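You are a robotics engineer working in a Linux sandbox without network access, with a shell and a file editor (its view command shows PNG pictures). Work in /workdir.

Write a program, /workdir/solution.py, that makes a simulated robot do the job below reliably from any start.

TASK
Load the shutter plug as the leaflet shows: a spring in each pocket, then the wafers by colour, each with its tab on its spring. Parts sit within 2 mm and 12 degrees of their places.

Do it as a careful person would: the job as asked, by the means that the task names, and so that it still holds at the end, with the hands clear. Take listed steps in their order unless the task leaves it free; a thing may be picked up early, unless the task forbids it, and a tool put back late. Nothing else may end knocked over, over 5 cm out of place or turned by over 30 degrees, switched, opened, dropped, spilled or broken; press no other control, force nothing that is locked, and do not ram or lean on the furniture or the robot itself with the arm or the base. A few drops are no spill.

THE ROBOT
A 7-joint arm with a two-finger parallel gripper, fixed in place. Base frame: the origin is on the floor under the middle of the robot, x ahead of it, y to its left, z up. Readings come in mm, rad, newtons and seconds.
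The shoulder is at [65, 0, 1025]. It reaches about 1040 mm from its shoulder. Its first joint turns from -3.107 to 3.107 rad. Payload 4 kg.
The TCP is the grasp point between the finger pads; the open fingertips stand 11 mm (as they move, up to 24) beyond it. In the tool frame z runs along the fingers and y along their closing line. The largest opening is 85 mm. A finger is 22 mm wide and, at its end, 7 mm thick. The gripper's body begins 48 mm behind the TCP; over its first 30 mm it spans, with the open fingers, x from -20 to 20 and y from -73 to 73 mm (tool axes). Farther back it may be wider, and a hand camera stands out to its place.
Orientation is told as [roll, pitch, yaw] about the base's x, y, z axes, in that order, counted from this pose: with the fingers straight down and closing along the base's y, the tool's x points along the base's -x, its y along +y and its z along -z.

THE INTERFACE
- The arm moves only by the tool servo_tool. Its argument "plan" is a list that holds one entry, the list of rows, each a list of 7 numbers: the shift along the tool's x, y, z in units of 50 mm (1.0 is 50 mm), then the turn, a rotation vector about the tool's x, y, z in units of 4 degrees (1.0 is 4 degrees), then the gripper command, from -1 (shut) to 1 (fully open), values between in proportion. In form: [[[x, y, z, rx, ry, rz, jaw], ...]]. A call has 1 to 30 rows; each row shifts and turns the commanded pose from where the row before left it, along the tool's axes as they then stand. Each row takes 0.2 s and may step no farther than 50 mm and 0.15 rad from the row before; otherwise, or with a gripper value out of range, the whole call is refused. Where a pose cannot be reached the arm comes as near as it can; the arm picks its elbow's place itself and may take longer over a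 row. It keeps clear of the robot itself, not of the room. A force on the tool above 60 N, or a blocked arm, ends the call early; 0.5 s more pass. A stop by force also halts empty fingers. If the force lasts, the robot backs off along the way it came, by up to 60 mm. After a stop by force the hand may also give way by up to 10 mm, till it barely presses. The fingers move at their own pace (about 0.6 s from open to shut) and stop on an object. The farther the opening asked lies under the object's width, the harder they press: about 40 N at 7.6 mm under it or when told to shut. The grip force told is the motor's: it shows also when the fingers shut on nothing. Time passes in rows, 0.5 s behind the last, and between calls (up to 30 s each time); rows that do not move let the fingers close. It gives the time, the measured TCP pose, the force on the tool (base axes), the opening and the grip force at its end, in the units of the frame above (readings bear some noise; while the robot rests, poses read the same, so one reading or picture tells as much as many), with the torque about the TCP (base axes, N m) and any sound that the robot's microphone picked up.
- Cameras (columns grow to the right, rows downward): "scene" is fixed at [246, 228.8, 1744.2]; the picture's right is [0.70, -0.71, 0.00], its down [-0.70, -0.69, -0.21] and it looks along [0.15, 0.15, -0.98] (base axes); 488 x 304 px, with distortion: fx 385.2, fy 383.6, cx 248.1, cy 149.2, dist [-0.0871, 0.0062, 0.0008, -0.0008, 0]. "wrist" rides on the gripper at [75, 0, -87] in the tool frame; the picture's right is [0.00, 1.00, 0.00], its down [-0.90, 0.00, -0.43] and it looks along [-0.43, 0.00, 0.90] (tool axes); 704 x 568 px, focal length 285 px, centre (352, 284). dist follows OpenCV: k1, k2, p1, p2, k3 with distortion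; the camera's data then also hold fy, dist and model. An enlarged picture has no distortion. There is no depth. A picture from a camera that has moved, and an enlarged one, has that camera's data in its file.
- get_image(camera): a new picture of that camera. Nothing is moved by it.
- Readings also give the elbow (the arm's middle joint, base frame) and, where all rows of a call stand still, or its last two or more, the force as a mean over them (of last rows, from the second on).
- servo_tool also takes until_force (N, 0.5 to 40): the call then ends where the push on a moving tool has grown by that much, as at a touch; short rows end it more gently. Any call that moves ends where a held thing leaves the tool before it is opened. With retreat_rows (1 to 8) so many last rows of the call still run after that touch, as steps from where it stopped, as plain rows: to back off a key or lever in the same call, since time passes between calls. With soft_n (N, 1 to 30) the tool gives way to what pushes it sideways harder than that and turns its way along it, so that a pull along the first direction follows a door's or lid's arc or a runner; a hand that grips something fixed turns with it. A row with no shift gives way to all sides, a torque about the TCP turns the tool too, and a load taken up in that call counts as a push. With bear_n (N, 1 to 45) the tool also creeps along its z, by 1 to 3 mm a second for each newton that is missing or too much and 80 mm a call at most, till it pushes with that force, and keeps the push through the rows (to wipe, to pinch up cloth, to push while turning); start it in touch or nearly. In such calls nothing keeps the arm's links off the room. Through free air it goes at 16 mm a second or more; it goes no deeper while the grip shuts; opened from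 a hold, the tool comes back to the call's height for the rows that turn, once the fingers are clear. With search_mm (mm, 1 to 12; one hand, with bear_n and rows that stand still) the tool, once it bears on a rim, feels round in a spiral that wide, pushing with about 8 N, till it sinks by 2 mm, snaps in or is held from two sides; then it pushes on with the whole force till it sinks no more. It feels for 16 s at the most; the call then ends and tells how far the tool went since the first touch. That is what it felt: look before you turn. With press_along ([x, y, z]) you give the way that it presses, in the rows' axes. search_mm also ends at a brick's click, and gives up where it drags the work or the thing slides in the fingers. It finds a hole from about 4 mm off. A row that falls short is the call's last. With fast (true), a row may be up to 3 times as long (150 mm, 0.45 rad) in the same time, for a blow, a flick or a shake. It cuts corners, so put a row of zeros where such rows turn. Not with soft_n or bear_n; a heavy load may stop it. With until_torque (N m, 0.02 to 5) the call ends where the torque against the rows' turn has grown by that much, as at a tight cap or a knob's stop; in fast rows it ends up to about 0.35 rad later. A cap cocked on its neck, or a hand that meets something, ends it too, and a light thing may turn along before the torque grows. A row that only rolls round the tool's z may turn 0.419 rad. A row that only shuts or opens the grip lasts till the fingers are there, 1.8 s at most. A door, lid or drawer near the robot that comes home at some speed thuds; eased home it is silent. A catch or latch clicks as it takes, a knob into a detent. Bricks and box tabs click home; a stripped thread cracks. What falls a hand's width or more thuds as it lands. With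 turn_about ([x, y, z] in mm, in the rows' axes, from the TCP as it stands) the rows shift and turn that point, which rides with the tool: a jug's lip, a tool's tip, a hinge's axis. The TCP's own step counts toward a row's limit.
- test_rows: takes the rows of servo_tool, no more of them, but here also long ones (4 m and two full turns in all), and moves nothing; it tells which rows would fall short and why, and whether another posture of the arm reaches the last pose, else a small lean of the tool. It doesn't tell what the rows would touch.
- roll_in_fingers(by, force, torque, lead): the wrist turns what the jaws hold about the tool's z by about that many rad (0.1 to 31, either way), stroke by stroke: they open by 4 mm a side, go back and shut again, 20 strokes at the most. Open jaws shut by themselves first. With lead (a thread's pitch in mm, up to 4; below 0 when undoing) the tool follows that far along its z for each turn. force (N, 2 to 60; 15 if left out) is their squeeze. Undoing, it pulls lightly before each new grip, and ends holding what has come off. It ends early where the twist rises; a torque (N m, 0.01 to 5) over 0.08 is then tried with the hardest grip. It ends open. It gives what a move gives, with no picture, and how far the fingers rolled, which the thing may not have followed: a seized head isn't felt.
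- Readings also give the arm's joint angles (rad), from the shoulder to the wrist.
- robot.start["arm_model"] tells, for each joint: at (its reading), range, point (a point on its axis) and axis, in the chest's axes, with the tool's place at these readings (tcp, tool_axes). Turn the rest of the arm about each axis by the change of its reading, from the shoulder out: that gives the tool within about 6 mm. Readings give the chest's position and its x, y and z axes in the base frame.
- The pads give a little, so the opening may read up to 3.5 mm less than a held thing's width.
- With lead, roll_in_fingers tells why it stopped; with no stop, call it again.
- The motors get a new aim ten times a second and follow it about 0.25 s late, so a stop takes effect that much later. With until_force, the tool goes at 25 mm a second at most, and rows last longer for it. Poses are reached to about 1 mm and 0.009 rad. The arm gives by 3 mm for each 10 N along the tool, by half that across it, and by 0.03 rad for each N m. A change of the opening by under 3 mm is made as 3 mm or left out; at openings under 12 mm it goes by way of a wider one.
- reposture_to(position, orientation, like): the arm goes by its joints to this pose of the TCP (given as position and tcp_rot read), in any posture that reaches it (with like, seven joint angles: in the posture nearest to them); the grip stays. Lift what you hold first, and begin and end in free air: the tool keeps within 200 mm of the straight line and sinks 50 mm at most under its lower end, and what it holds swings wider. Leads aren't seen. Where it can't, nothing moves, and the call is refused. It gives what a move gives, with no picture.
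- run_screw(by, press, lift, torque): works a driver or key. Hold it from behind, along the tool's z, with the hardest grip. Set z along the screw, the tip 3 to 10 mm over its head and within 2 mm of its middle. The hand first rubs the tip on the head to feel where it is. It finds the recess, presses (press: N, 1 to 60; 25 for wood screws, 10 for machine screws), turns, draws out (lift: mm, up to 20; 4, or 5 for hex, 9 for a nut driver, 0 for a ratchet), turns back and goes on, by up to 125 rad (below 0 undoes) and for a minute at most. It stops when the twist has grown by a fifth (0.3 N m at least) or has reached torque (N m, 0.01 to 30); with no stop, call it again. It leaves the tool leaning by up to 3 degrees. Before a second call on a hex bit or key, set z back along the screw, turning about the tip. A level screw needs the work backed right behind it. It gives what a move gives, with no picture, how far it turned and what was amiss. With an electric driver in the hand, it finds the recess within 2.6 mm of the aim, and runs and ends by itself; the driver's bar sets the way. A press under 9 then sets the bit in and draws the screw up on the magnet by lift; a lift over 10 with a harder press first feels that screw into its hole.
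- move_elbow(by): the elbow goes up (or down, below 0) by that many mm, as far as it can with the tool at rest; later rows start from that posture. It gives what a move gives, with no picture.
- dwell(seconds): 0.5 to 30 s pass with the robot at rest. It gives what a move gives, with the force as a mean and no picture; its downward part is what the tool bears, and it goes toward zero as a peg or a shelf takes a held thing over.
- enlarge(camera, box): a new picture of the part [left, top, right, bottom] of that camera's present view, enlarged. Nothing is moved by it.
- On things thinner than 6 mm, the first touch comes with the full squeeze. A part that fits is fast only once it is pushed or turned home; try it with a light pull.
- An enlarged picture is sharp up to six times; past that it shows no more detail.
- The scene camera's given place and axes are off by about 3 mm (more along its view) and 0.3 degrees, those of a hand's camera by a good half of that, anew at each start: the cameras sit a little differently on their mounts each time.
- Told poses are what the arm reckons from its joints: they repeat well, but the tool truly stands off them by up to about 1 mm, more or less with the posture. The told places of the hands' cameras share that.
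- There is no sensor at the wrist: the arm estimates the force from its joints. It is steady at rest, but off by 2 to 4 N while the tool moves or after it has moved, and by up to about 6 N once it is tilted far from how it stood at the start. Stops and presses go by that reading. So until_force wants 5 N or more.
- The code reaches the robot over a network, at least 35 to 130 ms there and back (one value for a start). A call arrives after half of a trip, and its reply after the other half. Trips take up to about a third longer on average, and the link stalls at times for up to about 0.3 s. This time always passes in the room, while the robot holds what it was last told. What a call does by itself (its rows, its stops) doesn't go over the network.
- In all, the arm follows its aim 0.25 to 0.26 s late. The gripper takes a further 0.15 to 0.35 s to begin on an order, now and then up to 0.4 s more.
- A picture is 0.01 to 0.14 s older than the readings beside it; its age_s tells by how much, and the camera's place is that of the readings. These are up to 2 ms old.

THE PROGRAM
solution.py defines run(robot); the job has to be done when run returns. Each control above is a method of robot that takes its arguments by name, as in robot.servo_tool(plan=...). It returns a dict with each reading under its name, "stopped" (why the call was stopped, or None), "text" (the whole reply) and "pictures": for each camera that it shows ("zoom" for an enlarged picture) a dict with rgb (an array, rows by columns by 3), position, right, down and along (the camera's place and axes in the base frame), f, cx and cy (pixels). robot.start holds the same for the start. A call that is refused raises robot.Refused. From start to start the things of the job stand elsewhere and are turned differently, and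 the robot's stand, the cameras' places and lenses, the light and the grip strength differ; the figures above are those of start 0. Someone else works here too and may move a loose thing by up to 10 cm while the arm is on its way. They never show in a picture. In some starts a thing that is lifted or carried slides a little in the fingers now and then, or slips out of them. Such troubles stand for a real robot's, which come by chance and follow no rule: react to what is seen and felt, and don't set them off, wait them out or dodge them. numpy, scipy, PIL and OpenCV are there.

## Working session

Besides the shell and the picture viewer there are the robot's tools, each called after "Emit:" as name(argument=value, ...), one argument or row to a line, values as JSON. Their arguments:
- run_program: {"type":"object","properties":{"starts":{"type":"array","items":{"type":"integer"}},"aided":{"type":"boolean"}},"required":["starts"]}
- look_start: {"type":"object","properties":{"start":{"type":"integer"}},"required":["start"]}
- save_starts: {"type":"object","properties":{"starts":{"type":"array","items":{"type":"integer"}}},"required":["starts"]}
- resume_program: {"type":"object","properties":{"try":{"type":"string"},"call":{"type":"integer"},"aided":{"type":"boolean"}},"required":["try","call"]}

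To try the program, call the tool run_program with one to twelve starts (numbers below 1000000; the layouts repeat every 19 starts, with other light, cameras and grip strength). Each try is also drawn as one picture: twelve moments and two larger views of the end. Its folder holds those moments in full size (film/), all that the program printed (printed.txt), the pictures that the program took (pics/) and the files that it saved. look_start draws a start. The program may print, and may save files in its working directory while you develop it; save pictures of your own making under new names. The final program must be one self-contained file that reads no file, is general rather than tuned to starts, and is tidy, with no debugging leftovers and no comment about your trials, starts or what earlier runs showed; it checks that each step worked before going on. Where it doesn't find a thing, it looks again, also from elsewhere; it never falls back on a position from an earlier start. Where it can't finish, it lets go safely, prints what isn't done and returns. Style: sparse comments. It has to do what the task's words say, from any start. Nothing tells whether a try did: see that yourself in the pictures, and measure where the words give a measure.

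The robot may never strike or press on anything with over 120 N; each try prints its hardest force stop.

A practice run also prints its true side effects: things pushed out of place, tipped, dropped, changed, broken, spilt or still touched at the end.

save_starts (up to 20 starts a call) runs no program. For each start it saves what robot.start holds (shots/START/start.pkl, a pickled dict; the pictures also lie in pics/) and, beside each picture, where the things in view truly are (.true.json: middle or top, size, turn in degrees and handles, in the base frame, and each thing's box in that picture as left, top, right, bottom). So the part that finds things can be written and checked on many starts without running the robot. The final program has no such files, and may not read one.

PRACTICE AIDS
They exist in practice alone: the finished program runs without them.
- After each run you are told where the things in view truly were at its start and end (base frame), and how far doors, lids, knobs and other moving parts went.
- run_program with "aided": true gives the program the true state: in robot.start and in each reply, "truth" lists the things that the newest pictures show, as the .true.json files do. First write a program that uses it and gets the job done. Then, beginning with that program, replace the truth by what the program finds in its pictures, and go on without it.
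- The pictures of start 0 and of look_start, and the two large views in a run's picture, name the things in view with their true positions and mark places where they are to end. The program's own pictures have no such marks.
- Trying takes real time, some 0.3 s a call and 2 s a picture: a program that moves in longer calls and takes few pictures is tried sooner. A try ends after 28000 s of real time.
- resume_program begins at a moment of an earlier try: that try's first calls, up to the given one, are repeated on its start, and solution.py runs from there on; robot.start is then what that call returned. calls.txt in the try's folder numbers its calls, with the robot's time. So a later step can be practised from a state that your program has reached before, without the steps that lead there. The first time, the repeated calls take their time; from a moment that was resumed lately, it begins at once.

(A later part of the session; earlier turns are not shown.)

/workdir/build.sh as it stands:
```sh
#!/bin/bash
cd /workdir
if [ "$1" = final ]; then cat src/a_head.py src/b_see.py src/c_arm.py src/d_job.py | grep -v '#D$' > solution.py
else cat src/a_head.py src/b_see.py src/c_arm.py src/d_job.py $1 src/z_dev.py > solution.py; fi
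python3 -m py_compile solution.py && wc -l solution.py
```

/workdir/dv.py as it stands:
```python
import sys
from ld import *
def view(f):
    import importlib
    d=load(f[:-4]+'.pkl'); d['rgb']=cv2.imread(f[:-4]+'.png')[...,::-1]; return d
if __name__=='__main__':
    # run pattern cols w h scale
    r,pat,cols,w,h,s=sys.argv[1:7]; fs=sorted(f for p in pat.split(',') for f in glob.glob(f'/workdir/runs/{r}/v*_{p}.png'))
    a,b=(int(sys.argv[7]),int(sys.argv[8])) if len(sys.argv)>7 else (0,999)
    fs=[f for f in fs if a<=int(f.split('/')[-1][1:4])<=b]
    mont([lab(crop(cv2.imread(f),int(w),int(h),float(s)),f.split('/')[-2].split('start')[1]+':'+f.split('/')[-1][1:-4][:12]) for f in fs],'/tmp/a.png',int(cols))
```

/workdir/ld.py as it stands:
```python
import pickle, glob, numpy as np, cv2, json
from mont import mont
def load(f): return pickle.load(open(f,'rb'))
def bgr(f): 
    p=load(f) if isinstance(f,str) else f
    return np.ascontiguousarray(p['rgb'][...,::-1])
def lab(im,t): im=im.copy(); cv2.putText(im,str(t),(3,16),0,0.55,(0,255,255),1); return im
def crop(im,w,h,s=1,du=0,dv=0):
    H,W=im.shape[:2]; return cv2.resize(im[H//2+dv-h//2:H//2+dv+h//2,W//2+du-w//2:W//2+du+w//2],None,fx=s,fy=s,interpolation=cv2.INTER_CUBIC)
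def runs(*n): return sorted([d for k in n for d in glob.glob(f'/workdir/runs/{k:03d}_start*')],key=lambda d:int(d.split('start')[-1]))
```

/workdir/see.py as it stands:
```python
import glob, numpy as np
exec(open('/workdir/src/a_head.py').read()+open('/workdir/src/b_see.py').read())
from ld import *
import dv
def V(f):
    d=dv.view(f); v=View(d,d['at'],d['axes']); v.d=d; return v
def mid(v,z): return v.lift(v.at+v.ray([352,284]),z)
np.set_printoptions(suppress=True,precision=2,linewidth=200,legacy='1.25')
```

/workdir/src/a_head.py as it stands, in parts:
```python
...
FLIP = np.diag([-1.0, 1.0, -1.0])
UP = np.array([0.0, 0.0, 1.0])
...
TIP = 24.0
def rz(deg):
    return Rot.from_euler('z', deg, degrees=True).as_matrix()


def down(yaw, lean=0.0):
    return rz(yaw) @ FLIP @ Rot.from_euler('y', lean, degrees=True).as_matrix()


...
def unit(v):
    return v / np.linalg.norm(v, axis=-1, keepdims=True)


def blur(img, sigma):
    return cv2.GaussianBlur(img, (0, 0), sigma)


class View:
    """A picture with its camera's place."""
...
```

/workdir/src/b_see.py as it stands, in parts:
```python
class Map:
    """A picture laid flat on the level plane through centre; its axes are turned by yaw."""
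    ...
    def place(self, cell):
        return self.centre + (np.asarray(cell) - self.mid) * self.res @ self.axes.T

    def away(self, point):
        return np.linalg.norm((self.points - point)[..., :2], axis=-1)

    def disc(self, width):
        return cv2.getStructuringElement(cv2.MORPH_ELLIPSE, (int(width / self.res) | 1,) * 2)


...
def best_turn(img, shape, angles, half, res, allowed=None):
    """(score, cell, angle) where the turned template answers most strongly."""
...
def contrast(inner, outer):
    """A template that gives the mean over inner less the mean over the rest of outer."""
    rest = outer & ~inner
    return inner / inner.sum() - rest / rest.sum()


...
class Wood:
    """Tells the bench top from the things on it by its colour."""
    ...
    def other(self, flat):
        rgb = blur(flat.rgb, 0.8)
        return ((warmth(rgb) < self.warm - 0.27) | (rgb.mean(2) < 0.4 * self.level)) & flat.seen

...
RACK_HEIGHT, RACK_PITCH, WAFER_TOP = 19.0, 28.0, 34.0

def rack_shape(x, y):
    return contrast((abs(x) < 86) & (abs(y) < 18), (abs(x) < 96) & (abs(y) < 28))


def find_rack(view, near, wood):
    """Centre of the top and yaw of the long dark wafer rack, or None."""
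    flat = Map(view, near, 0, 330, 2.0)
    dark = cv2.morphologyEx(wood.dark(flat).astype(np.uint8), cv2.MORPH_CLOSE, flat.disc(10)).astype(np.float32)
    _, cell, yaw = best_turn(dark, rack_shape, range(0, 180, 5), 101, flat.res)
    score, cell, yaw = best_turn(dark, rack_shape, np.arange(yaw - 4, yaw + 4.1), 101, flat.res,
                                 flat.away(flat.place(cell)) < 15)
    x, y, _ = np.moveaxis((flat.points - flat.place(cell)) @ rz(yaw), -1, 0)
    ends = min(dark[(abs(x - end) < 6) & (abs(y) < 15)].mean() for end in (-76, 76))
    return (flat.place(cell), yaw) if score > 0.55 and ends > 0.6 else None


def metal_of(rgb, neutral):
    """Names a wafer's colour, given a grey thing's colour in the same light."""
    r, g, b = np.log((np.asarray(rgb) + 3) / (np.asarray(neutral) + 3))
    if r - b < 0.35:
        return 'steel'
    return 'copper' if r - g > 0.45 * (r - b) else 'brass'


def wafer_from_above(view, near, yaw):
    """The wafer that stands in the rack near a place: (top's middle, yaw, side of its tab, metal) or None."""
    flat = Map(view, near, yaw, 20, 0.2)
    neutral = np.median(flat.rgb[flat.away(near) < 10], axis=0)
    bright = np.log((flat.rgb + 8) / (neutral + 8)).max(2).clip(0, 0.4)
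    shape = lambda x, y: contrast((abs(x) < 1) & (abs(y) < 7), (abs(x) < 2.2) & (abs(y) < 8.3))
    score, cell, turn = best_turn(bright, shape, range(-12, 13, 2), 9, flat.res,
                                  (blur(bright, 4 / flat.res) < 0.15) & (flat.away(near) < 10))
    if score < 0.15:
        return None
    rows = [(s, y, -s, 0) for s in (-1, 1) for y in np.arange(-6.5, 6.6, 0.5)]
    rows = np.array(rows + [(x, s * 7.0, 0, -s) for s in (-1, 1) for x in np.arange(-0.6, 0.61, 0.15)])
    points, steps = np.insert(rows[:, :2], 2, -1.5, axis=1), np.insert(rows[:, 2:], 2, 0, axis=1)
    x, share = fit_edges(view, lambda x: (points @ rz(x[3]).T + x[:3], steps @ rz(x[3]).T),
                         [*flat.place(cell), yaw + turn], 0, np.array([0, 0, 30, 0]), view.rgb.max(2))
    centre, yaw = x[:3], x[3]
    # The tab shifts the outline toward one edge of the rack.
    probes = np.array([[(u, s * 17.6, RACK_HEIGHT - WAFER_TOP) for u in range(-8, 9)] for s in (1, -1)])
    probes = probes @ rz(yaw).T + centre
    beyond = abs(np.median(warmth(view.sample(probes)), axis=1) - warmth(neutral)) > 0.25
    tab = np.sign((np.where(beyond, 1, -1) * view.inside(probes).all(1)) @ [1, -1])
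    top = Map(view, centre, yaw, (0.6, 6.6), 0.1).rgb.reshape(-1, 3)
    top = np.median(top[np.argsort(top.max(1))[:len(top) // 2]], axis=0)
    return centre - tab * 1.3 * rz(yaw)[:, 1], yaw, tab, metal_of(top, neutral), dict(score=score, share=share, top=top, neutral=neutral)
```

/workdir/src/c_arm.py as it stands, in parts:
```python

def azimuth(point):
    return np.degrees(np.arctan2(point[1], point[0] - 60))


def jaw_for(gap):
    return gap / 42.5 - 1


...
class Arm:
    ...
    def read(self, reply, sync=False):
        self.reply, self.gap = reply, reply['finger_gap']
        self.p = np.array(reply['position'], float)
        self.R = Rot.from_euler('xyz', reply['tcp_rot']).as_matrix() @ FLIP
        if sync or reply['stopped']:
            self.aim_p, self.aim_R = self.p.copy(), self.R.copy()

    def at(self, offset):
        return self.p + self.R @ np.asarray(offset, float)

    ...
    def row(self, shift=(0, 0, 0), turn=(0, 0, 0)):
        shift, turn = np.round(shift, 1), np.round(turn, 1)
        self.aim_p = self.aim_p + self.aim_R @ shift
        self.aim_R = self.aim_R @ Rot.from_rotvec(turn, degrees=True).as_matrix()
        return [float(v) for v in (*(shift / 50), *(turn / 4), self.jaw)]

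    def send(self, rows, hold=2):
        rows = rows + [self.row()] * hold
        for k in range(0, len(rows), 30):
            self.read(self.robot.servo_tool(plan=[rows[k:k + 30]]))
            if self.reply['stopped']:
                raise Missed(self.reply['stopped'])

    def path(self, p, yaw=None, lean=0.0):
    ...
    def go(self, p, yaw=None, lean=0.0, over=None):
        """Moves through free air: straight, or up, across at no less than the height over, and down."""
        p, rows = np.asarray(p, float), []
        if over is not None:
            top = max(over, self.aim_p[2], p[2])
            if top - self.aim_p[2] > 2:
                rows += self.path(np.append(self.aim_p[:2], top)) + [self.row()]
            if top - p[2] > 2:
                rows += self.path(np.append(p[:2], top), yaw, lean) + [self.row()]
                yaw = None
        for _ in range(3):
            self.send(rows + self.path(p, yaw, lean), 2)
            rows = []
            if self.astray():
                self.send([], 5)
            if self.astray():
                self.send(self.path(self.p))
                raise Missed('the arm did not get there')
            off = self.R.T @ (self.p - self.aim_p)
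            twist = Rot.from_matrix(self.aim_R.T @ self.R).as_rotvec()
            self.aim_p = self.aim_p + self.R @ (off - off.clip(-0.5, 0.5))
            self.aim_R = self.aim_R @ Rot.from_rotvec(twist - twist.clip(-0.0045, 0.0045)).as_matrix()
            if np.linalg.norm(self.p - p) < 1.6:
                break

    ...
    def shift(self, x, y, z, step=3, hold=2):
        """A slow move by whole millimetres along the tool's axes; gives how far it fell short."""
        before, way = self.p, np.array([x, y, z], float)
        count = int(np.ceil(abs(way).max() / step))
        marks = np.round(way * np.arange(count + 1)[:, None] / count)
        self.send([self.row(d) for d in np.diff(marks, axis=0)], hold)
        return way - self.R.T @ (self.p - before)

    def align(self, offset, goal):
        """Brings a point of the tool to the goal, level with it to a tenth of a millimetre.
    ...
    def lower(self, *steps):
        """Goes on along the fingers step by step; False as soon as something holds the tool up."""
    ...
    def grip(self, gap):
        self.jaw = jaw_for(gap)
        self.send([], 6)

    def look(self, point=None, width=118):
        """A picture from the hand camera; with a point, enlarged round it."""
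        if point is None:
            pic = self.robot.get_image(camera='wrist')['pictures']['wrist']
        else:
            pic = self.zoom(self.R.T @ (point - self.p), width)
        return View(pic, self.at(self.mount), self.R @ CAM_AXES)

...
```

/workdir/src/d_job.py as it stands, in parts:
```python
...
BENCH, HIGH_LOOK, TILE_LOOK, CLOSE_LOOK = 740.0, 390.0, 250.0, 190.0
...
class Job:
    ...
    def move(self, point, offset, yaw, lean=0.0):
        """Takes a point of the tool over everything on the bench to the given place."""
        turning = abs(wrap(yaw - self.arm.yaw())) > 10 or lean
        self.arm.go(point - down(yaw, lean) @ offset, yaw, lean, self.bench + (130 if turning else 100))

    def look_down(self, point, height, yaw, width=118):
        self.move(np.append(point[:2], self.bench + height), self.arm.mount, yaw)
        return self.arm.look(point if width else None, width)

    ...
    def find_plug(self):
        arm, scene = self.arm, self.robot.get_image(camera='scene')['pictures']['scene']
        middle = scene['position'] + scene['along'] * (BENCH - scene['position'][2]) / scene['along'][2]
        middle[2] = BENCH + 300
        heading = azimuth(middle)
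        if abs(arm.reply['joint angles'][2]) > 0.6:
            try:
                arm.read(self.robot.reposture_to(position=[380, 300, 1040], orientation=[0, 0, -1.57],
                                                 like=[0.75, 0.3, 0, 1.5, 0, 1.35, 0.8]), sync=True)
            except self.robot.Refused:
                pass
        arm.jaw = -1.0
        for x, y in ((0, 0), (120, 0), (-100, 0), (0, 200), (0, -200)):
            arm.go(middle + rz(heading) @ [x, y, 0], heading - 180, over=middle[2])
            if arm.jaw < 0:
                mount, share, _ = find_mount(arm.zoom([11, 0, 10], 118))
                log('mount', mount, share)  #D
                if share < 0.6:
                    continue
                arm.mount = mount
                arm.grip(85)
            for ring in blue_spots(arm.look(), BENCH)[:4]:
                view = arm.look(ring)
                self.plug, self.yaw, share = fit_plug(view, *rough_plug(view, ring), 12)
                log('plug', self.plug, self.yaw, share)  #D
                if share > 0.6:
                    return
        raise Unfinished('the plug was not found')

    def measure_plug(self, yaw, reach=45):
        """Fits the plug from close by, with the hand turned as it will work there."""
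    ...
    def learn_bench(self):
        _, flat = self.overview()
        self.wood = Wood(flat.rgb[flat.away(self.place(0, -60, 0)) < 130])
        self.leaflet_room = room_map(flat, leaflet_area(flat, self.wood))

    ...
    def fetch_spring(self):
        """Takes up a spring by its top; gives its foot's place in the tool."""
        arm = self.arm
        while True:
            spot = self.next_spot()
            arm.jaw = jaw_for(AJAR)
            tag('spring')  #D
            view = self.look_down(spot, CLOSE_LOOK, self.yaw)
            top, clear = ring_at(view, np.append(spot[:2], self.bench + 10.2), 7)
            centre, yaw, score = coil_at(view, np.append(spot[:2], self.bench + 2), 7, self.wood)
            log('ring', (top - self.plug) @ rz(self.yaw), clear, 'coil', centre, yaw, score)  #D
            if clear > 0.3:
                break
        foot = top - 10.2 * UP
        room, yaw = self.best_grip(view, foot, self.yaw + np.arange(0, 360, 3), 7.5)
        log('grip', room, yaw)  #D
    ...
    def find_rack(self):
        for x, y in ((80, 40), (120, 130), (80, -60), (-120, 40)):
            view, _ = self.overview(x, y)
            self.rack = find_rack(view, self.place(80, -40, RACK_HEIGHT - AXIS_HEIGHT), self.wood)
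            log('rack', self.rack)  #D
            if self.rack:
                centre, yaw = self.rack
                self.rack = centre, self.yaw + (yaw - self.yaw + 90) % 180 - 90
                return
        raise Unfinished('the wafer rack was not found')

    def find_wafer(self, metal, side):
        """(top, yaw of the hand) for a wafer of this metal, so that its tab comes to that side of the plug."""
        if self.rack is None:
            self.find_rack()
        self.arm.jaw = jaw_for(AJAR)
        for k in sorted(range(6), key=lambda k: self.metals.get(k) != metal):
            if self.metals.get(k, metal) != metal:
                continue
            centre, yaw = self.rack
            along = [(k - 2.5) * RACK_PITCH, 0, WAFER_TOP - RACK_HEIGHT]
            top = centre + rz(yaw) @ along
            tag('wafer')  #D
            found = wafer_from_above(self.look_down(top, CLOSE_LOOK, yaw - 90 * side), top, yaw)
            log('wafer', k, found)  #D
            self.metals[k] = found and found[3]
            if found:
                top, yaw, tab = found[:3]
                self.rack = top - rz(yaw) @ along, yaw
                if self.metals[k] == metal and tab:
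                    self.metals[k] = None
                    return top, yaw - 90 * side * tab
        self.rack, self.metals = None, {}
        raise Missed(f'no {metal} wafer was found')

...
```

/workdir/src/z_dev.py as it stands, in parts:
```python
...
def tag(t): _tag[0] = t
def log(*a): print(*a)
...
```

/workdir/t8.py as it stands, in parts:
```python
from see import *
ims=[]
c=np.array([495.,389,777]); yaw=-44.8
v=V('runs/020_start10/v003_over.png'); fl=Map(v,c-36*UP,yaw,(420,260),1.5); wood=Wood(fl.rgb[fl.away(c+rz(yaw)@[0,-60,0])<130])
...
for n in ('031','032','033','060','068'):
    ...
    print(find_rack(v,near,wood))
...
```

```bash
cd /workdir; python3 - <<'E'
s=open('src/b_see.py').read()
a=s.index("def rack_shape"); b=s.index("def metal_of")
s=s[:a]+'''def rack_shape(x, y):
    ends = contrast((abs(abs(x) - 76) < 10) & (abs(y) < 18), (abs(abs(x) - 81) < 15) & (abs(y) < 28))
    return (ends + contrast((abs(x) < 86) & (abs(y) < 18), (abs(x) < 96) & (abs(y) < 28))) / 2


def find_rack(view, near, wood):
    """Centre of the top and yaw of the long dark wafer rack, or None."""
    flat = Map(view, near, 0, 330, 2.0)
    dark = cv2.morphologyEx(wood.dark(flat).astype(np.uint8), cv2.MORPH_CLOSE, flat.disc(18)).astype(np.float32)
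    on_bench = blur((flat.seen & ~wood.other(flat)).astype(np.float32), 60 / flat.res) > 0.4
    _, cell, yaw = best_turn(dark, rack_shape, range(0, 180, 4), 101, flat.res, on_bench)
    score, cell, yaw = best_turn(dark, rack_shape, np.arange(yaw - 3, yaw + 3.1), 101, flat.res,
                                 flat.away(flat.place(cell)) < 15)
    return (flat.place(cell), yaw, score) if score > 0.62 else None


'''+s[b:]
s=s.replace("    centre, yaw = x[:3], x[3]\n    # The tab","    if share < 0.3:\n        return None\n    centre, yaw = x[:3], x[3]\n    # The tab")
open('src/b_see.py','w').write(s)
s=open('src/c_arm.py').read()
s=s.replace('''def jaw_for(gap):''','''def stretch(p, R):
    """How far the wrist is from the shoulder, with the tool at this pose."""
    return np.linalg.norm(p - HAND * R[:, 2] - SHOULDER)


def within_reach(p, R, reach=REACH):
    """The place p, drawn in toward the robot as far as the arm needs."""
    wrist = p - HAND * R[:, 2] - SHOULDER
    excess = np.hypot(*wrist[:2]) - np.sqrt(reach ** 2 - wrist[2] ** 2)
    return p - max(excess, 0) * unit(wrist * [1, 1, 0])


def jaw_for(gap):''')
s=s.replace('''

def azimuth(point):''','''

SHOULDER, HAND, REACH = np.array([65.0, 0, 1025]), 309.5, 722.0


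def azimuth(point):''',1)
s=s.replace('''                rows += self.path(np.append(self.aim_p[:2], top)) + [self.row()]
            if top - p[2] > 2:
                rows += self.path(np.append(p[:2], top), yaw, lean) + [self.row()]
''','''                rows += self.path(within_reach(np.append(self.aim_p[:2], top), self.aim_R)) + [self.row()]
            if top - p[2] > 2:
                rows += self.path(within_reach(np.append(p[:2], top), down(yaw, lean)), yaw, lean) + [self.row()]
''').replace("top = max(over, self.aim_p[2], p[2])","top = max(over, min(max(self.aim_p[2], p[2]), over + 170))")
open('src/c_arm.py','w').write(s)
s=open('src/d_job.py').read()
s=s.replace('''        self.move(np.append(point[:2], self.bench + height), self.arm.mount, yaw)
''','''        camera = np.append(point[:2], self.bench + height)
        self.move(within_reach(camera - down(yaw) @ self.arm.mount, down(yaw)), np.zeros(3), yaw)
''')
s=s.replace("arm.go(middle + rz(heading) @ [x, y, 0], heading - 180, over=middle[2])","arm.go(within_reach(middle + rz(heading) @ [x, y, 0], FLIP), heading - 180)")
s=s.replace("centre, yaw = self.rack\n                self.rack = centre","centre, yaw = self.rack[:2]\n                self.rack = centre")
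s=s.replace("view = self.look_down(spot, CLOSE_LOOK, self.yaw)","view = self.look_down(spot, CLOSE_LOOK, self.yaw - 90)")
s=s.replace("CLOSE_LOOK, yaw - 90 * side), top, yaw)","CLOSE_LOOK, yaw - 90), top, yaw)")
open('src/d_job.py','w').write(s)
E
cat >> t8.py <<'E'
import json
for d in runs(16,17):
    p=load(d+'/over.pkl'); v=View(p,p['position'],np.array([p['right'],p['down'],p['along']]).T)
    t={o['name']:o for o in json.load(open(d+'/truth.json'))}; c=np.array(t['shutter plug']['centre'])
    fl=Map(v,c-36*UP,yaw,(420,260),1.5); wood=Wood(fl.rgb[(fl.away(c+rz(yaw)@[0,-60,0])<130)&fl.seen])
    print(d[-8:],find_rack(v,c+rz(yaw)@[80,-40,-17],wood),t['wafer holder']['centre'],t['wafer holder']['yaw'])
E
python3 t8.py
cat > src/x_grip.py <<'E'


def work(self):
    a = self.arm
    self.find_plug(); self.learn_bench(); self.measure_plug(self.yaw - 90); self.find_rack()
    for k, (x, depth, gap) in enumerate(((4, 10, 0), (0, 10, 0), (4, 8, 0), (0, 5, 0), (6, 5, 1.0), (6, 5, 0))):
        try:
            centre, yaw = self.rack
            top = centre + rz(yaw) @ [(k - 2.5) * RACK_PITCH, 0, 15]; a.jaw = jaw_for(14)
            tag('wafer'); found = wafer_from_above(self.look_down(top, CLOSE_LOOK, yaw - 90), top, yaw); log('wafer', k, x, depth, gap, found)
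            top, yaw = found[:2]; offset = np.array([x, 0, TIP - depth])
            self.move(top + 18 * UP, offset, yaw - 90); a.align(offset, top + 14 * UP)
            for rep in range(3):
                a.shift(0, 0, 14); held = a.R.T @ (top - 22 * UP - a.p) * [1, 0, 1]; a.grip(gap); log('gap', a.gap, a.reply['grasp_force'])
                a.shift(0, 0, -15, 3, 0); tag('w0'); a.look(a.at([5, 0, 28]))
                self.move(self.place(0, 0, 25), held, self.yaw - 90 * (rep % 2))
                self.move(top + 18 * UP, offset, yaw - 90); a.align(offset, top + 14 * UP); tag('w1'); a.look(a.at([5, 0, 28]))
                ok = a.lower(6, 3, 3, 2); a.grip(14); a.shift(0, 0, -14); log('rep', rep, ok)
                if not ok: break
        except Missed as m:
            log('MISSED', m); a.jaw = jaw_for(14); a.go(a.p + 30 * UP)
Job.work = work
E
./build.sh src/x_grip.py
```

```text
(array([645.58, 244.25, 760.  ]), 137.0, 0.9375307559967041)
(array([647.58, 244.25, 760.  ]), 137.0, 0.8941900134086609)
(array([645.58, 242.25, 760.  ]), 138.0, 0.923420786857605)
(array([645.58, 244.25, 760.  ]), 138.0, 0.9349386096000671)
(array([645.58, 244.25, 760.  ]), 138.0, 0.9453402757644653)
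6_start2 (array([653.58, 337.25, 759.  ]), 114.0, 0.7665446400642395) [656.0, 334.0, 749.0] -68.0
6_start8 (array([554.58, 330.25, 759.  ]), 167.0, 0.9187701344490051) [553.0, 331.0, 749.0] -13.0
_start10 (array([641.58, 248.25, 759.  ]), 137.0, 0.8805232048034668) [644.0, 245.0, 749.0] -42.0
_start11 (array([458.58, 158.25, 759.  ]), 161.0, 0.7716344594955444) [455.0, 154.0, 749.0] -18.0
_start12 (array([604.58, 163.25, 759.  ]), 151.0, 0.8875617980957031) [607.0, 159.0, 749.0] -28.0
_start13 (array([564.58, 250.25, 759.  ]), 104.0, 0.919064998626709) [567.0, 249.0, 749.0] -76.0
_start14 (array([442.58, 223.25, 759.  ]), 150.0, 0.8421978950500488) [440.0, 221.0, 749.0] -29.0
_start15 (array([438.58, 171.25, 759.  ]), 149.0, 0.7882583141326904) [433.0, 164.0, 749.0] -31.0
_start16 (array([660.58, 367.25, 759.  ]), 139.0, 0.622888445854187) [663.0, 369.0, 749.0] -43.0
_start17 (array([664.58, 295.25, 759.  ]), 153.0, 0.8768288493156433) [672.0, 293.0, 749.0] -26.0
_start18 (array([506.58, 308.25, 759.  ]), 152.0, 0.9204248785972595) [506.0, 306.0, 749.0] -28.0
920 solution.py
```

Emit:
run_program(
  starts=[10,8],
)

```text
start 10: the program ran to its end; ended at 265 s after 142 calls; force stops 0; side effects: none; picture: runs/021_start10/film.png
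truly, at the start (base frame, mm): brass wafer middle [593.0, 293.0, 763.0], turned -42.0 degrees; spring holder middle [354.0, 488.0, 750.0], turned -45.0 degrees
truly, at the end (base frame, mm): copper wafer middle [697.0, 199.0, 763.0], turned -42.0 degrees; brass wafer middle [578.0, 317.0, 741.0], turned 47.0 degrees; steel wafer middle [666.0, 228.0, 760.0], turned 7.0 degrees; steel wafer middle [606.0, 282.0, 760.0], turned -69.0 degrees; wafer spring middle [363.0, 354.0, 746.0], turned 34.0 degrees; copper wafer middle [677.0, 218.0, 763.0], turned -42.0 degrees; wafer spring middle [410.0, 396.0, 746.0], turned 64.0 degrees; brass wafer middle [594.0, 293.0, 763.0], turned -42.0 degrees; wafer holder middle [645.0, 245.0, 749.0], turned -42.0 degrees; shutter plug middle [495.0, 389.0, 776.0], turned -45.0 degrees; leaflet middle [597.0, 523.0, 873.0], turned -48.0 degrees; sealed carton middle [1090.0, 353.0, 837.0], turned -46.0 degrees; sealed carton middle [1085.0, 357.0, 772.0], turned -41.0 degrees

start 8: the program ran to its end; ended at 412 s after 235 calls; force stops 0; side effects: none; picture: runs/021_start8/film.png
truly, at the start (base frame, mm): spring holder middle [388.0, 405.0, 750.0], turned -34.0 degrees
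truly, at the end (base frame, mm): copper wafer middle [622.0, 313.0, 770.0], turned -13.0 degrees; wafer spring middle [361.0, 423.0, 762.0], turned -34.0 degrees; brass wafer middle [512.0, 341.0, 763.0], turned -13.0 degrees; steel wafer middle [566.0, 328.0, 763.0], turned -13.0 degrees; wafer spring middle [385.0, 432.0, 746.0], turned -179.0 degrees; steel wafer middle [539.0, 334.0, 763.0], turned -13.0 degrees; copper wafer middle [592.0, 317.0, 765.0], turned -13.0 degrees; brass wafer middle [484.0, 347.0, 763.0], turned -14.0 degrees; wafer holder middle [552.0, 330.0, 749.0], turned -13.0 degrees; shutter plug middle [530.0, 495.0, 776.0], turned -45.0 degrees; spring holder middle [388.0, 405.0, 750.0], turned -34.0 degrees; leaflet middle [622.0, 702.0, 873.0], turned -55.0 degrees
```

```bash
cd /workdir; for r in 021_start10 021_start8; do echo == $r; grep -v "^ *\[v\|^lower" runs/$r/log.txt | cut -c1-150; done; python3 dv.py 021_start10 w0,w1 10 260 568 0.7
```

```text
== 021_start10
mount [ 75.9   -0.15 -89.72] 0.9096385542168675
plug [496.06 386.57 775.28] -44.813567318556636 0.9972451790633609
fit (array([494.69, 388.19, 776.76]), -44.82185024306895, 0.9501557632398754)
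fit (array([494.94, 388.71, 777.06]), -44.822615452915414, 0.9142857142857143)
rack (array([645.36, 243.68, 759.91]), 137.0, 0.9339115619659424)
wafer 0 4 10 0 (array([592.5 , 292.08, 774.91]), -42.74742283257448, 1, 'brass', {'score': 0.33900412917137146, 'share': 0.75, 'top': array([175.83, 1
gap 2.0 17.0
rep 0 True
gap 2.0 17.3
rep 1 False
wafer 1 0 10 0 (array([613.51, 273.24, 774.91]), -42.29169544992067, 1, 'brass', {'score': 0.33619359135627747, 'share': 0.4027777777777778, 'top': ar
gap 2.0 17.7
   STOP 110.8 stopped in row 12: the held thing left the tool; the commanded pose is now the measured one [596.9, 290.3, 871.3] 0.0
MISSED stopped in row 12: the held thing left the tool; the commanded pose is now the measured one
wafer 2 4 8 0 (array([634.85, 253.93, 774.91]), -42.78544541231124, 1, 'steel', {'score': 0.3486676812171936, 'share': 0.5694444444444444, 'top': arra
gap 2.0 17.9
   STOP 134.2 stopped in row 8: the held thing left the tool; the commanded pose is now the measured one [580.6, 302.0, 871.4] 0.0
MISSED stopped in row 8: the held thing left the tool; the commanded pose is now the measured one
wafer 3 0 5 0 (array([655.19, 234.68, 774.91]), -42.090359000576825, 1, 'steel', {'score': 0.3425142467021942, 'share': 0.5138888888888888, 'top': arr
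gap 2.0 17.1
rep 0 False
wafer 4 6 5 1.0 (array([675.81, 215.82, 774.91]), -41.84876172249826, 1, 'copper', {'score': 0.35479769110679626, 'share': 0.6527777777777778, 'top': 
gap 2.0 17.0
rep 0 False
wafer 5 6 5 0 (array([696.41, 196.99, 774.91]), -41.89260019549003, 1, 'copper', {'score': 0.34579581022262573, 'share': 0.5138888888888888, 'top': ar
gap 2.0 17.2
rep 0 False
real time 144.25039887428284
== 021_start8
mount [ 75.94  -1.94 -86.88] 0.9578313253012049
plug [531.28 495.35 775.1 ] -45.023689595615814 1.0
fit (array([530.78, 495.59, 776.84]), -44.9874026689878, 0.9844236760124611)
fit (array([530.54, 495.69, 776.96]), -44.97398777111908, 0.9206349206349206)
rack (array([552.97, 334.8 , 759.9 ]), 166.0, 0.8624151349067688)
wafer 0 4 10 0 (array([484.71, 347.67, 774.9 ]), -13.06729148654834, 1, 'brass', {'score': 0.35706111788749695, 'share': 0.8472222222222222, 'top': ar
gap 2.0 28.9
rep 0 True
gap 2.0 29.2
rep 1 True
gap 2.0 29.4
rep 2 True
wafer 1 0 10 0 (array([511.92, 340.54, 774.9 ]), -12.39115655058708, 1, 'brass', {'score': 0.3581463396549225, 'share': 0.6944444444444444, 'top': arr
gap 2.0 29.5
rep 0 False
wafer 2 4 8 0 (array([539.13, 334.3 , 774.9 ]), -12.80445204344618, 1, 'steel', {'score': 0.36044299602508545, 'share': 0.8194444444444444, 'top': arr
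gap 2.0 29.1
rep 0 True
gap 2.0 29.7
rep 1 False
wafer 3 0 5 0 (array([565.7, 328.2, 774.9]), -12.821603080370648, 1, 'steel', {'score': 0.3642983138561249, 'share': 0.875, 'top': array([185.15, 184.
gap 2.0 29.4
rep 0 True
gap 2.0 29.4
rep 1 True
gap 2.0 29.0
rep 2 True
wafer 4 6 5 1.0 (array([593.29, 321.4 , 774.9 ]), -12.943752759719894, 1, 'copper', {'score': 0.35288751125335693, 'share': 0.8472222222222222, 'top':
gap 2.0 29.1
rep 0 True
gap 2.0 29.5
rep 1 False
wafer 5 6 5 0 (array([620.2 , 314.45, 774.9 ]), -13.324518739574993, 1, 'copper', {'score': 0.34856727719306946, 'share': 0.875, 'top': array([207.16,
gap 2.0 29.1
   STOP 409.1 stopped in row 8: the held thing left the tool; the commanded pose is now the measured one [619.1, 307.9, 810.8] 0.0
MISSED stopped in row 8: the held thing left the tool; the commanded pose is now the measured one
real time 243.29193496704102
```

View /tmp/a.png

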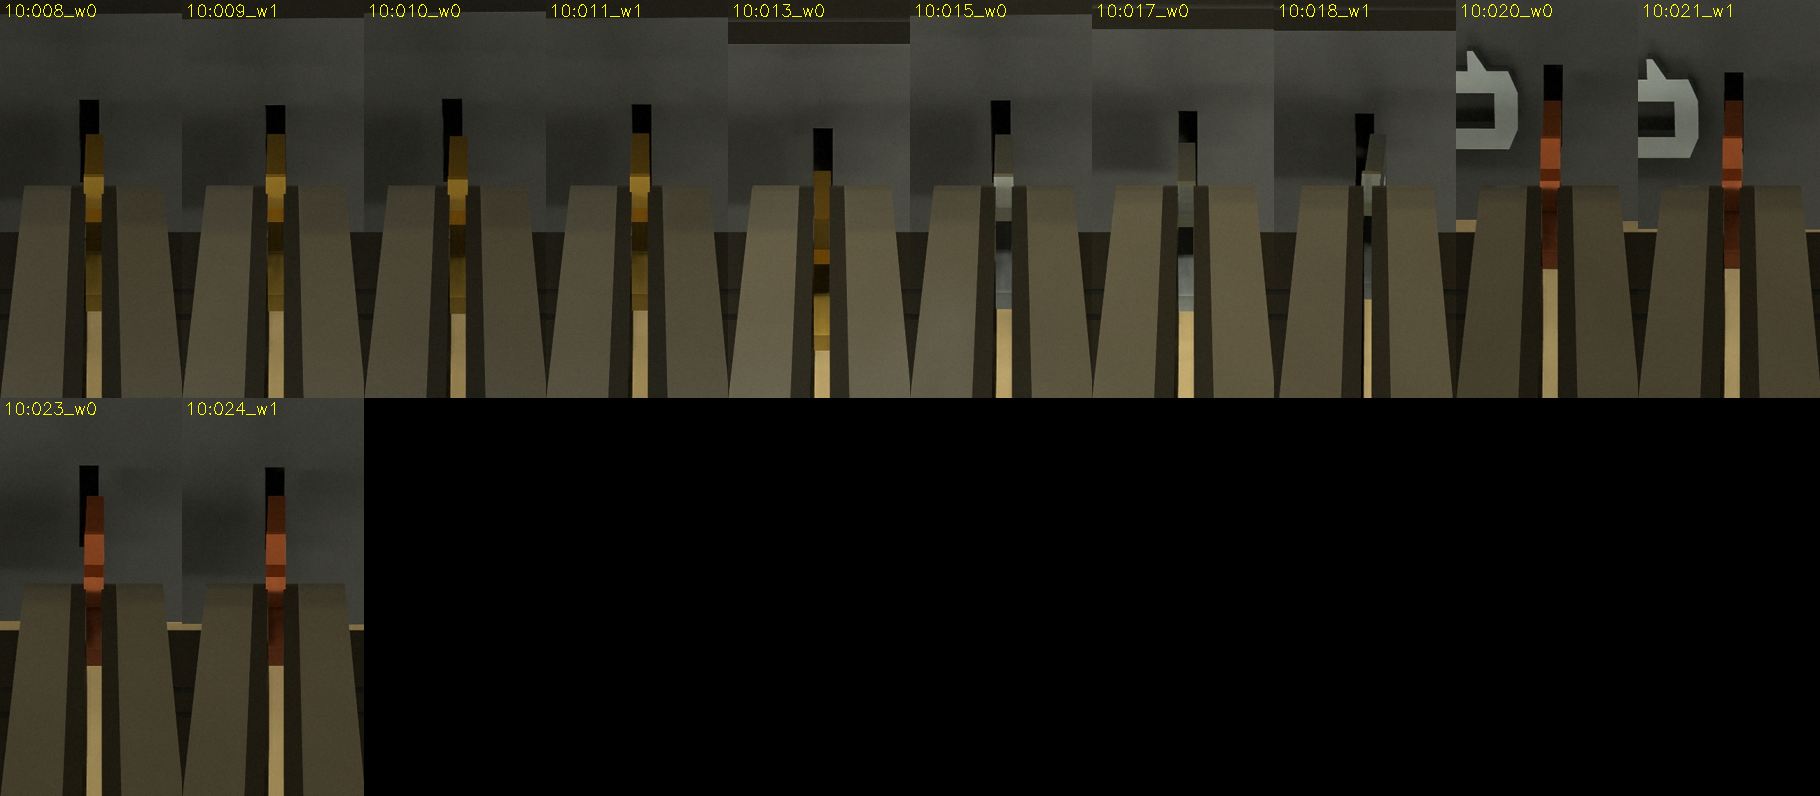

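```bash
cd /workdir; cat > src/x_grip.py <<'E'


def work(self):
    a = self.arm
    self.find_plug(); self.learn_bench(); self.measure_plug(self.yaw - 90); self.find_rack()
    for k, (x, depth) in enumerate(((4, 10), (6, 5), (0, 12))):
        centre, yaw = self.rack
        top = centre + rz(yaw) @ [(k - 2.5) * RACK_PITCH, 0, 15]; a.jaw = jaw_for(14)
        found = wafer_from_above(self.look_down(top, CLOSE_LOOK, yaw - 90), top, yaw); log('wafer', k, x, depth, found)
        top, yaw = found[:2]; offset = np.array([x, 0, TIP - depth])
        self.move(top + 18 * UP, offset, yaw - 90); a.align(offset, top + 14 * UP); a.shift(0, 0, 14)
        for gap in (0, 1.4, 1.8, 2.2):
            try:
                a.grip(gap); log('asked', gap, 'gap', a.gap, a.reply['grasp_force'])
                a.shift(0, 0, -3)
                if gap == 0: log(a.reply['text'])
                out = []
                for i in range(10):
                    r = self.robot.dwell(seconds=2); out.append((r['finger_gap'], r['grasp_force']))
                log(out); tag('w0'); a.look(a.at([5, 0, 28]))
                a.shift(0, 0, 3)
            except Missed as m:
                log('MISSED', m)
            a.grip(14); a.align(offset, top)
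        a.shift(0, 0, -20)
Job.work = work
E
./build.sh src/x_grip.py
```

```text
924 solution.py
```

Emit:
run_program(
  starts=[10,12],
)

```text
start 10: the program ran to its end; ended at 579 s after 265 calls; force stops 0; side effects: none; picture: runs/022_start10/film.png
truly, at the start (base frame, mm): brass wafer middle [593.0, 293.0, 763.0], turned -42.0 degrees; spring holder middle [354.0, 488.0, 750.0], turned -45.0 degrees
truly, at the end (base frame, mm): copper wafer middle [698.0, 199.0, 763.0], turned -43.0 degrees; brass wafer middle [617.0, 275.0, 763.0], turned -43.0 degrees; steel wafer middle [657.0, 237.0, 763.0], turned -43.0 degrees; wafer spring middle [315.0, 404.0, 746.0], turned 174.0 degrees; steel wafer middle [637.0, 256.0, 763.0], turned -43.0 degrees; wafer spring middle [363.0, 354.0, 746.0], turned 34.0 degrees; copper wafer middle [678.0, 218.0, 763.0], turned -43.0 degrees; wafer spring middle [410.0, 396.0, 746.0], turned 64.0 degrees; brass wafer middle [596.0, 294.0, 763.0], turned -43.0 degrees; wafer holder middle [646.0, 245.0, 749.0], turned -43.0 degrees; shutter plug middle [495.0, 389.0, 776.0], turned -45.0 degrees; leaflet middle [597.0, 523.0, 873.0], turned -48.0 degrees; spring holder middle [354.0, 488.0, 750.0], turned -45.0 degrees

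start 12: the program ran to its end; ended at 548 s after 264 calls; force stops 0; side effects: none; picture: runs/022_start12/film.png
truly, at the start (base frame, mm): spring holder middle [389.0, 453.0, 750.0], turned -45.0 degrees; shutter plug middle [530.0, 354.0, 776.0], turned -45.0 degrees
truly, at the end (base frame, mm): copper wafer middle [670.0, 127.0, 763.0], turned -28.0 degrees; brass wafer middle [571.0, 179.0, 763.0], turned -28.0 degrees; steel wafer middle [621.0, 153.0, 763.0], turned -28.0 degrees; steel wafer middle [596.0, 166.0, 763.0], turned -28.0 degrees; copper wafer middle [646.0, 140.0, 763.0], turned -28.0 degrees; brass wafer middle [547.0, 192.0, 763.0], turned -28.0 degrees; wafer holder middle [608.0, 158.0, 749.0], turned -28.0 degrees; shutter plug middle [530.0, 354.0, 776.0], turned -45.0 degrees; spring holder middle [389.0, 453.0, 750.0], turned -45.0 degrees; leaflet middle [602.0, 571.0, 873.0], turned -47.0 degrees
```

```bash
cd /workdir; for r in 022_start10 022_start12; do echo == $r; grep -v "^ *\[v\|^lower" runs/$r/log.txt | cut -c1-170; done
```

```text
== 022_start10
mount [ 75.89  -0.15 -89.71] 0.9096385542168675
plug [495.82 386.6  774.95] -44.79131055541968 1.0
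fit (array([494.77, 388.49, 776.91]), -44.86069423322516, 0.940809968847352)
fit (array([494.85, 388.6 , 776.76]), -44.86459138597672, 0.9396825396825397)
rack (array([645.3 , 243.76, 759.84]), 137.0, 0.9466768503189087)
wafer 0 4 10 (array([592.46, 291.88, 774.83]), -42.943825480177225, 1, 'brass', {'score': 0.33633390069007874, 'share': 0.7777777777777778, 'top': array([175.49, 141.03, 
asked 0 gap 2.0 17.4
t: 38.4
position: [589.7, 289.1, 791.7]
tcp_rot: [0.002, 0.002, -2.32]
contact_force: [-1.8, 1.7, 0.6]
mean force: [-1.64, 1.74, 0.74]
wrist_torque: [-0.32, -0.3, -0.15]
finger_gap: 2.0
grasp_force: 17.4
joint angles: [0.71, 0.965, 0.44, 1.223, -0.419, 1.038, 0.595]
elbow: [327.0, 222.1, 1262.0]
joints allow a turn about the tool's z of: [4.014, -3.316]
chest position: [0.1, 0.1, 1024.8]
chest axes: [[1.0, 0.0, 0.0], [0.0, 1.0, 0.0], [0.0, 0.0, 1.0]]
[(2.0, 17.8), (2.0, 17.3), (2.0, 17.3), (2.0, 17.2), (2.0, 17.4), (2.0, 16.8), (2.0, 17.5), (2.0, 18.0), (2.0, 17.6), (2.0, 17.4)]
asked 1.4 gap 2.0 17.7
[(2.0, 17.2), (2.0, 17.3), (2.0, 17.6), (2.0, 17.1), (2.0, 17.4), (2.0, 17.3), (2.0, 17.4), (2.0, 17.4), (2.0, 17.3), (2.0, 17.4)]
asked 1.8 gap 2.0 17.5
[(2.0, 17.6), (2.0, 17.2), (2.0, 17.2), (2.0, 17.2), (2.0, 17.2), (2.0, 17.1), (2.0, 17.3), (2.0, 17.1), (2.0, 17.4), (2.0, 17.4)]
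asked 2.2 gap 2.0 16.8
[(2.0, 17.1), (2.0, 17.2), (2.0, 17.4), (2.0, 17.3), (2.0, 16.3), (2.0, 17.5), (2.0, 17.6), (2.0, 17.9), (2.0, 16.9), (2.0, 17.4)]
wafer 1 6 5 (array([614.25, 273.18, 774.83]), -42.46133101470955, 1, 'brass', {'score': 0.33359530568122864, 'share': 0.4166666666666667, 'top': array([161.62, 129.33,  4
asked 0 gap 2.0 17.6
t: 222.5
position: [610.2, 268.2, 797.6]
tcp_rot: [-0.003, 0.0, -2.313]
contact_force: [0.1, 1.6, -0.8]
mean force: [0.1, 1.73, -0.59]
wrist_torque: [-0.11, 0.17, -0.21]
finger_gap: 2.0
grasp_force: 16.9
joint angles: [0.66, 0.979, 0.45, 1.171, -0.426, 1.082, 0.642]
elbow: [341.1, 210.1, 1256.9]
joints allow a turn about the tool's z of: [4.014, -3.142]
chest position: [0.1, 0.1, 1024.8]
chest axes: [[1.0, 0.0, 0.0], [0.0, 1.0, 0.0], [0.0, 0.0, 1.0]]
[(2.0, 17.2), (2.0, 17.1), (2.0, 18.0), (2.0, 17.5), (2.0, 17.7), (2.0, 17.4), (2.0, 17.1), (2.0, 17.5), (2.0, 18.1), (2.0, 18.0)]
asked 1.4 gap 2.0 17.2
[(2.0, 17.8), (2.0, 17.2), (2.0, 17.6), (2.0, 17.8), (2.0, 17.7), (2.0, 17.4), (2.0, 17.7), (2.0, 17.3), (2.0, 16.8), (2.0, 17.6)]
asked 1.8 gap 2.0 17.4
[(2.0, 17.4), (2.0, 17.7), (2.0, 16.9), (2.0, 17.7), (2.0, 17.2), (2.0, 17.6), (2.0, 17.1), (2.0, 17.7), (2.0, 17.6), (2.0, 17.6)]
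asked 2.2 gap 2.0 17.3
[(2.0, 17.7), (2.0, 17.3), (2.0, 17.7), (2.0, 17.1), (2.0, 17.4), (2.0, 17.5), (2.0, 17.7), (2.0, 17.5), (2.0, 17.2), (2.0, 17.7)]
wafer 2 0 12 (array([635.12, 254.51, 774.83]), -42.57008174062573, 1, 'steel', {'score': 0.34705308079719543, 'share': 0.5694444444444444, 'top': array([132.92, 135.87, 1
asked 0 gap 2.0 17.2
t: 414.6
position: [634.9, 254.2, 789.7]
tcp_rot: [0.003, 0.002, -2.312]
contact_force: [1.3, 2.1, -0.4]
mean force: [1.46, 2.05, -0.25]
wrist_torque: [-0.36, 0.27, -0.19]
finger_gap: 2.0
grasp_force: 17.2
joint angles: [0.614, 1.023, 0.452, 1.096, -0.426, 1.107, 0.663]
elbow: [358.2, 202.9, 1242.1]
joints allow a turn about the tool's z of: [4.014, -2.967]
chest position: [0.1, 0.1, 1024.8]
chest axes: [[1.0, 0.0, 0.0], [0.0, 1.0, 0.0], [0.0, 0.0, 1.0]]
[(2.0, 16.9), (2.0, 17.0), (2.0, 17.6), (2.0, 17.7), (2.0, 17.1), (2.0, 17.0), (2.0, 17.0), (2.0, 17.5), (2.0, 17.0), (2.0, 17.8)]
asked 1.4 gap 2.0 16.8
[(2.0, 17.3), (2.0, 17.4), (2.0, 17.3), (2.0, 17.7), (2.0, 17.6), (2.0, 17.9), (2.0, 17.3), (2.0, 17.3), (2.0, 17.4), (2.0, 17.6)]
asked 1.8 gap 2.0 17.2
[(2.0, 17.0), (2.0, 17.1), (2.0, 17.6), (2.0, 16.9), (2.0, 16.9), (2.0, 17.1), (2.0, 17.8), (2.0, 17.5), (2.0, 17.8), (2.0, 17.3)]
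asked 2.2 gap 2.0 17.2
[(2.0, 17.1), (2.0, 17.3), (2.0, 17.6), (2.0, 17.1), (2.0, 17.2), (2.0, 17.6), (2.0, 17.4), (2.0, 17.1), (2.0, 17.2), (2.0, 17.6)]
real time 309.07828736305237
== 022_start12
mount [ 73.08   0.84 -84.67] 0.7469879518072289
plug [530.6  351.81 772.27] -45.010485502413964 0.9153005464480874
fit (array([529.02, 352.75, 774.2 ]), -45.15330344985077, 0.8068535825545171)
fit (array([529.08, 353.02, 774.44]), -45.150307960387124, 0.8126984126984127)
rack (array([607.11, 159.96, 757.32]), 151.0, 0.8670745491981506)
wafer 0 4 10 (array([544.75, 190.94, 772.32]), -27.978748005690406, 1, 'brass', {'score': 0.3452761769294739, 'share': 0.6805555555555556, 'top': array([157.88, 133.16,  
asked 0 gap 1.9 32.1
t: 36.4
position: [543.7, 187.6, 789.6]
tcp_rot: [-0.002, 0.002, -2.061]
contact_force: [-0.4, 2.0, 0.6]
mean force: [-0.36, 1.9, 0.7]
wrist_torque: [-0.37, -0.05, 0.01]
finger_gap: 1.9
grasp_force: 32.1
joint angles: [0.572, 0.799, 0.344, 1.587, -0.342, 0.815, 0.993]
elbow: [317.8, 159.1, 1316.0]
joints allow a turn about the tool's z of: [4.712, -3.142]
chest position: [-0.2, 0.1, 1024.9]
chest axes: [[1.0, 0.0, 0.0], [0.0, 1.0, 0.0], [0.0, 0.0, 1.0]]
[(1.9, 32.0), (1.9, 31.9), (1.9, 32.3), (1.9, 31.6), (1.9, 32.2), (1.9, 32.2), (1.9, 32.0), (1.9, 31.9), (1.9, 31.8), (1.9, 32.0)]
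asked 1.4 gap 1.9 32.2
[(1.9, 32.0), (1.9, 31.9), (1.9, 31.7), (1.9, 31.7), (1.9, 32.0), (1.9, 32.1), (1.9, 32.2), (1.9, 32.0), (1.9, 31.5), (1.9, 31.8)]
asked 1.8 gap 1.9 31.5
[(1.9, 31.7), (1.9, 31.6), (1.9, 32.0), (1.9, 32.1), (1.9, 32.0), (1.9, 32.8), (1.9, 32.2), (1.9, 31.7), (1.9, 31.6), (1.9, 32.2)]
asked 2.2 gap 1.9 31.7
[(1.9, 31.9), (1.9, 31.7), (1.9, 32.1), (1.9, 32.3), (1.9, 31.5), (1.9, 32.0), (1.9, 32.4), (1.9, 31.8), (1.9, 32.5), (1.9, 31.7)]
wafer 1 6 5 (array([569.7 , 177.34, 772.32]), -27.965141579007945, 1, 'brass', {'score': 0.343781977891922, 'share': 0.6666666666666666, 'top': array([154.34, 130.13,  52
asked 0 gap 1.9 32.1
t: 216.9
position: [566.7, 172.1, 795.2]
tcp_rot: [0.0, 0.002, -2.059]
contact_force: [-0.2, 1.5, 0.3]
mean force: [-0.35, 1.47, 0.44]
wrist_torque: [-0.1, -0.11, 0.12]
finger_gap: 1.9
grasp_force: 31.8
joint angles: [0.522, 0.819, 0.339, 1.518, -0.326, 0.86, 1.012]
elbow: [329.8, 148.9, 1311.0]
joints allow a turn about the tool's z of: [4.712, -2.967]
chest position: [-0.2, 0.1, 1024.9]
chest axes: [[1.0, 0.0, 0.0], [0.0, 1.0, 0.0], [0.0, 0.0, 1.0]]
[(1.9, 31.6), (1.9, 32.3), (1.9, 31.8), (1.9, 32.7), (1.9, 31.7), (1.9, 32.1), (1.9, 32.2), (1.9, 31.9), (1.9, 32.4), (1.9, 32.5)]
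asked 1.4 gap 1.9 32.1
[(1.9, 32.0), (1.9, 32.0), (1.9, 32.0), (1.9, 31.5), (1.9, 31.1), (1.9, 32.1), (1.9, 31.7), (1.9, 31.8), (1.9, 31.9), (1.9, 32.0)]
asked 1.8 gap 1.9 32.3
[(1.9, 32.3), (1.9, 32.2), (1.9, 31.7), (1.9, 31.6), (1.9, 32.2), (1.9, 32.8), (1.9, 32.1), (1.9, 32.4), (1.9, 32.0), (1.9, 32.0)]
asked 2.2 gap 1.9 32.5
[(1.9, 32.5), (1.9, 31.9), (1.9, 32.6), (1.9, 32.6), (1.9, 31.8), (1.9, 31.9), (1.9, 31.9), (1.9, 32.5), (1.9, 31.8), (1.9, 32.1)]
wafer 2 0 12 (array([595.03, 164.03, 772.32]), -27.718413181956294, 1, 'steel', {'score': 0.3488387167453766, 'share': 0.6666666666666666, 'top': array([136.37, 147.02, 1
asked 0 gap 1.9 31.8
t: 390.0
position: [595.0, 164.5, 787.6]
tcp_rot: [0.002, 0.002, -2.054]
contact_force: [-1.0, 2.8, -0.2]
mean force: [-1.08, 2.89, 0.0]
wrist_torque: [-0.32, -0.18, -0.22]
finger_gap: 1.9
grasp_force: 31.6
joint angles: [0.476, 0.873, 0.328, 1.421, -0.321, 0.899, 1.03]
elbow: [350.0, 143.9, 1293.9]
joints allow a turn about the tool's z of: [4.538, -2.967]
chest position: [-0.2, 0.1, 1024.9]
chest axes: [[1.0, 0.0, 0.0], [0.0, 1.0, 0.0], [0.0, 0.0, 1.0]]
[(1.9, 31.9), (1.9, 32.1), (1.9, 32.8), (1.9, 32.3), (1.9, 32.3), (1.9, 32.3), (1.9, 32.5), (1.9, 32.2), (1.9, 32.2), (1.9, 32.1)]
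asked 1.4 gap 1.9 32.1
[(1.9, 31.7), (1.9, 32.1), (1.9, 31.5), (1.9, 31.7), (1.9, 32.1), (1.9, 31.9), (1.9, 32.1), (1.9, 31.9), (1.9, 32.1), (1.9, 31.7)]
asked 1.8 gap 1.9 32.0
[(1.9, 32.4), (1.9, 32.1), (1.9, 32.6), (1.9, 32.0), (1.9, 31.8), (1.9, 31.4), (1.9, 31.9), (1.9, 31.6), (1.9, 32.0), (1.9, 32.0)]
asked 2.2 gap 1.9 32.4
[(1.9, 31.7), (1.9, 31.7), (1.9, 31.9), (1.9, 32.0), (1.9, 31.8), (1.9, 31.5), (1.9, 31.6), (1.9, 31.5), (1.9, 31.9), (1.9, 32.5)]
real time 289.0678679943085
```

```bash
cd /workdir; cat > src/x_grip.py <<'E'


def work(self):
    a = self.arm
    self.find_plug(); tag('fing0'); a.grip(0); a.look(a.at([11, 0, 10])); self.learn_bench(); self.measure_plug(self.yaw - 90); self.find_rack()
    for k in range(6):
        x, depth = 4, 9
        centre, yaw = self.rack
        top = centre + rz(yaw) @ [(k - 2.5) * RACK_PITCH, 0, 15]; a.jaw = jaw_for(14)
        found = wafer_from_above(self.look_down(top, CLOSE_LOOK, yaw - 90), top, yaw); log('wafer', k, found and found[3])
        if not found: continue
        top, yaw = found[:2]; offset = np.array([x, 0, TIP - depth])
        self.move(top + 18 * UP, offset, yaw - 90); a.align(offset, top + 14 * UP); a.shift(0, 0, 14)
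        phase = 'lift'
        try:
            a.grip(0); t0 = a.reply['t']; log('gap', a.gap, a.reply['grasp_force'], t0)
            a.shift(0, 0, -40, 3); tag('w0'); a.look(a.at([5, 0, 28]))
            for phase in (['still', 'slow', 'fast'] * 2)[k % 3:k % 3 + 3]:
                t0 = a.reply['t']
                for rep in range(3):
                    if phase == 'still': a.send([], 28)
                    if phase == 'slow': a.send([a.row((-4, 0, 0)) for _ in range(14)] + [a.row((4, 0, 0)) for _ in range(14)], 0)
                    if phase == 'fast': a.send([a.row((s * 45, 0, 0)) for _ in range(4) for s in (-1, -1, -1, 0, 1, 1, 1)], 0)
                    log(phase, a.gap)
                tag('w1'); a.look(a.at([5, 0, 28]))
            a.go(top + [0, 0, 25] + rz(yaw) @ [0, -45, 0] - a.R @ offset)
        except Missed as m:
            log('MISSED', phase, a.reply['t'] - t0, m)
        a.grip(14); a.go(a.p + 30 * UP)
Job.work = work
E
./build.sh src/x_grip.py
```

```text
928 solution.py
```

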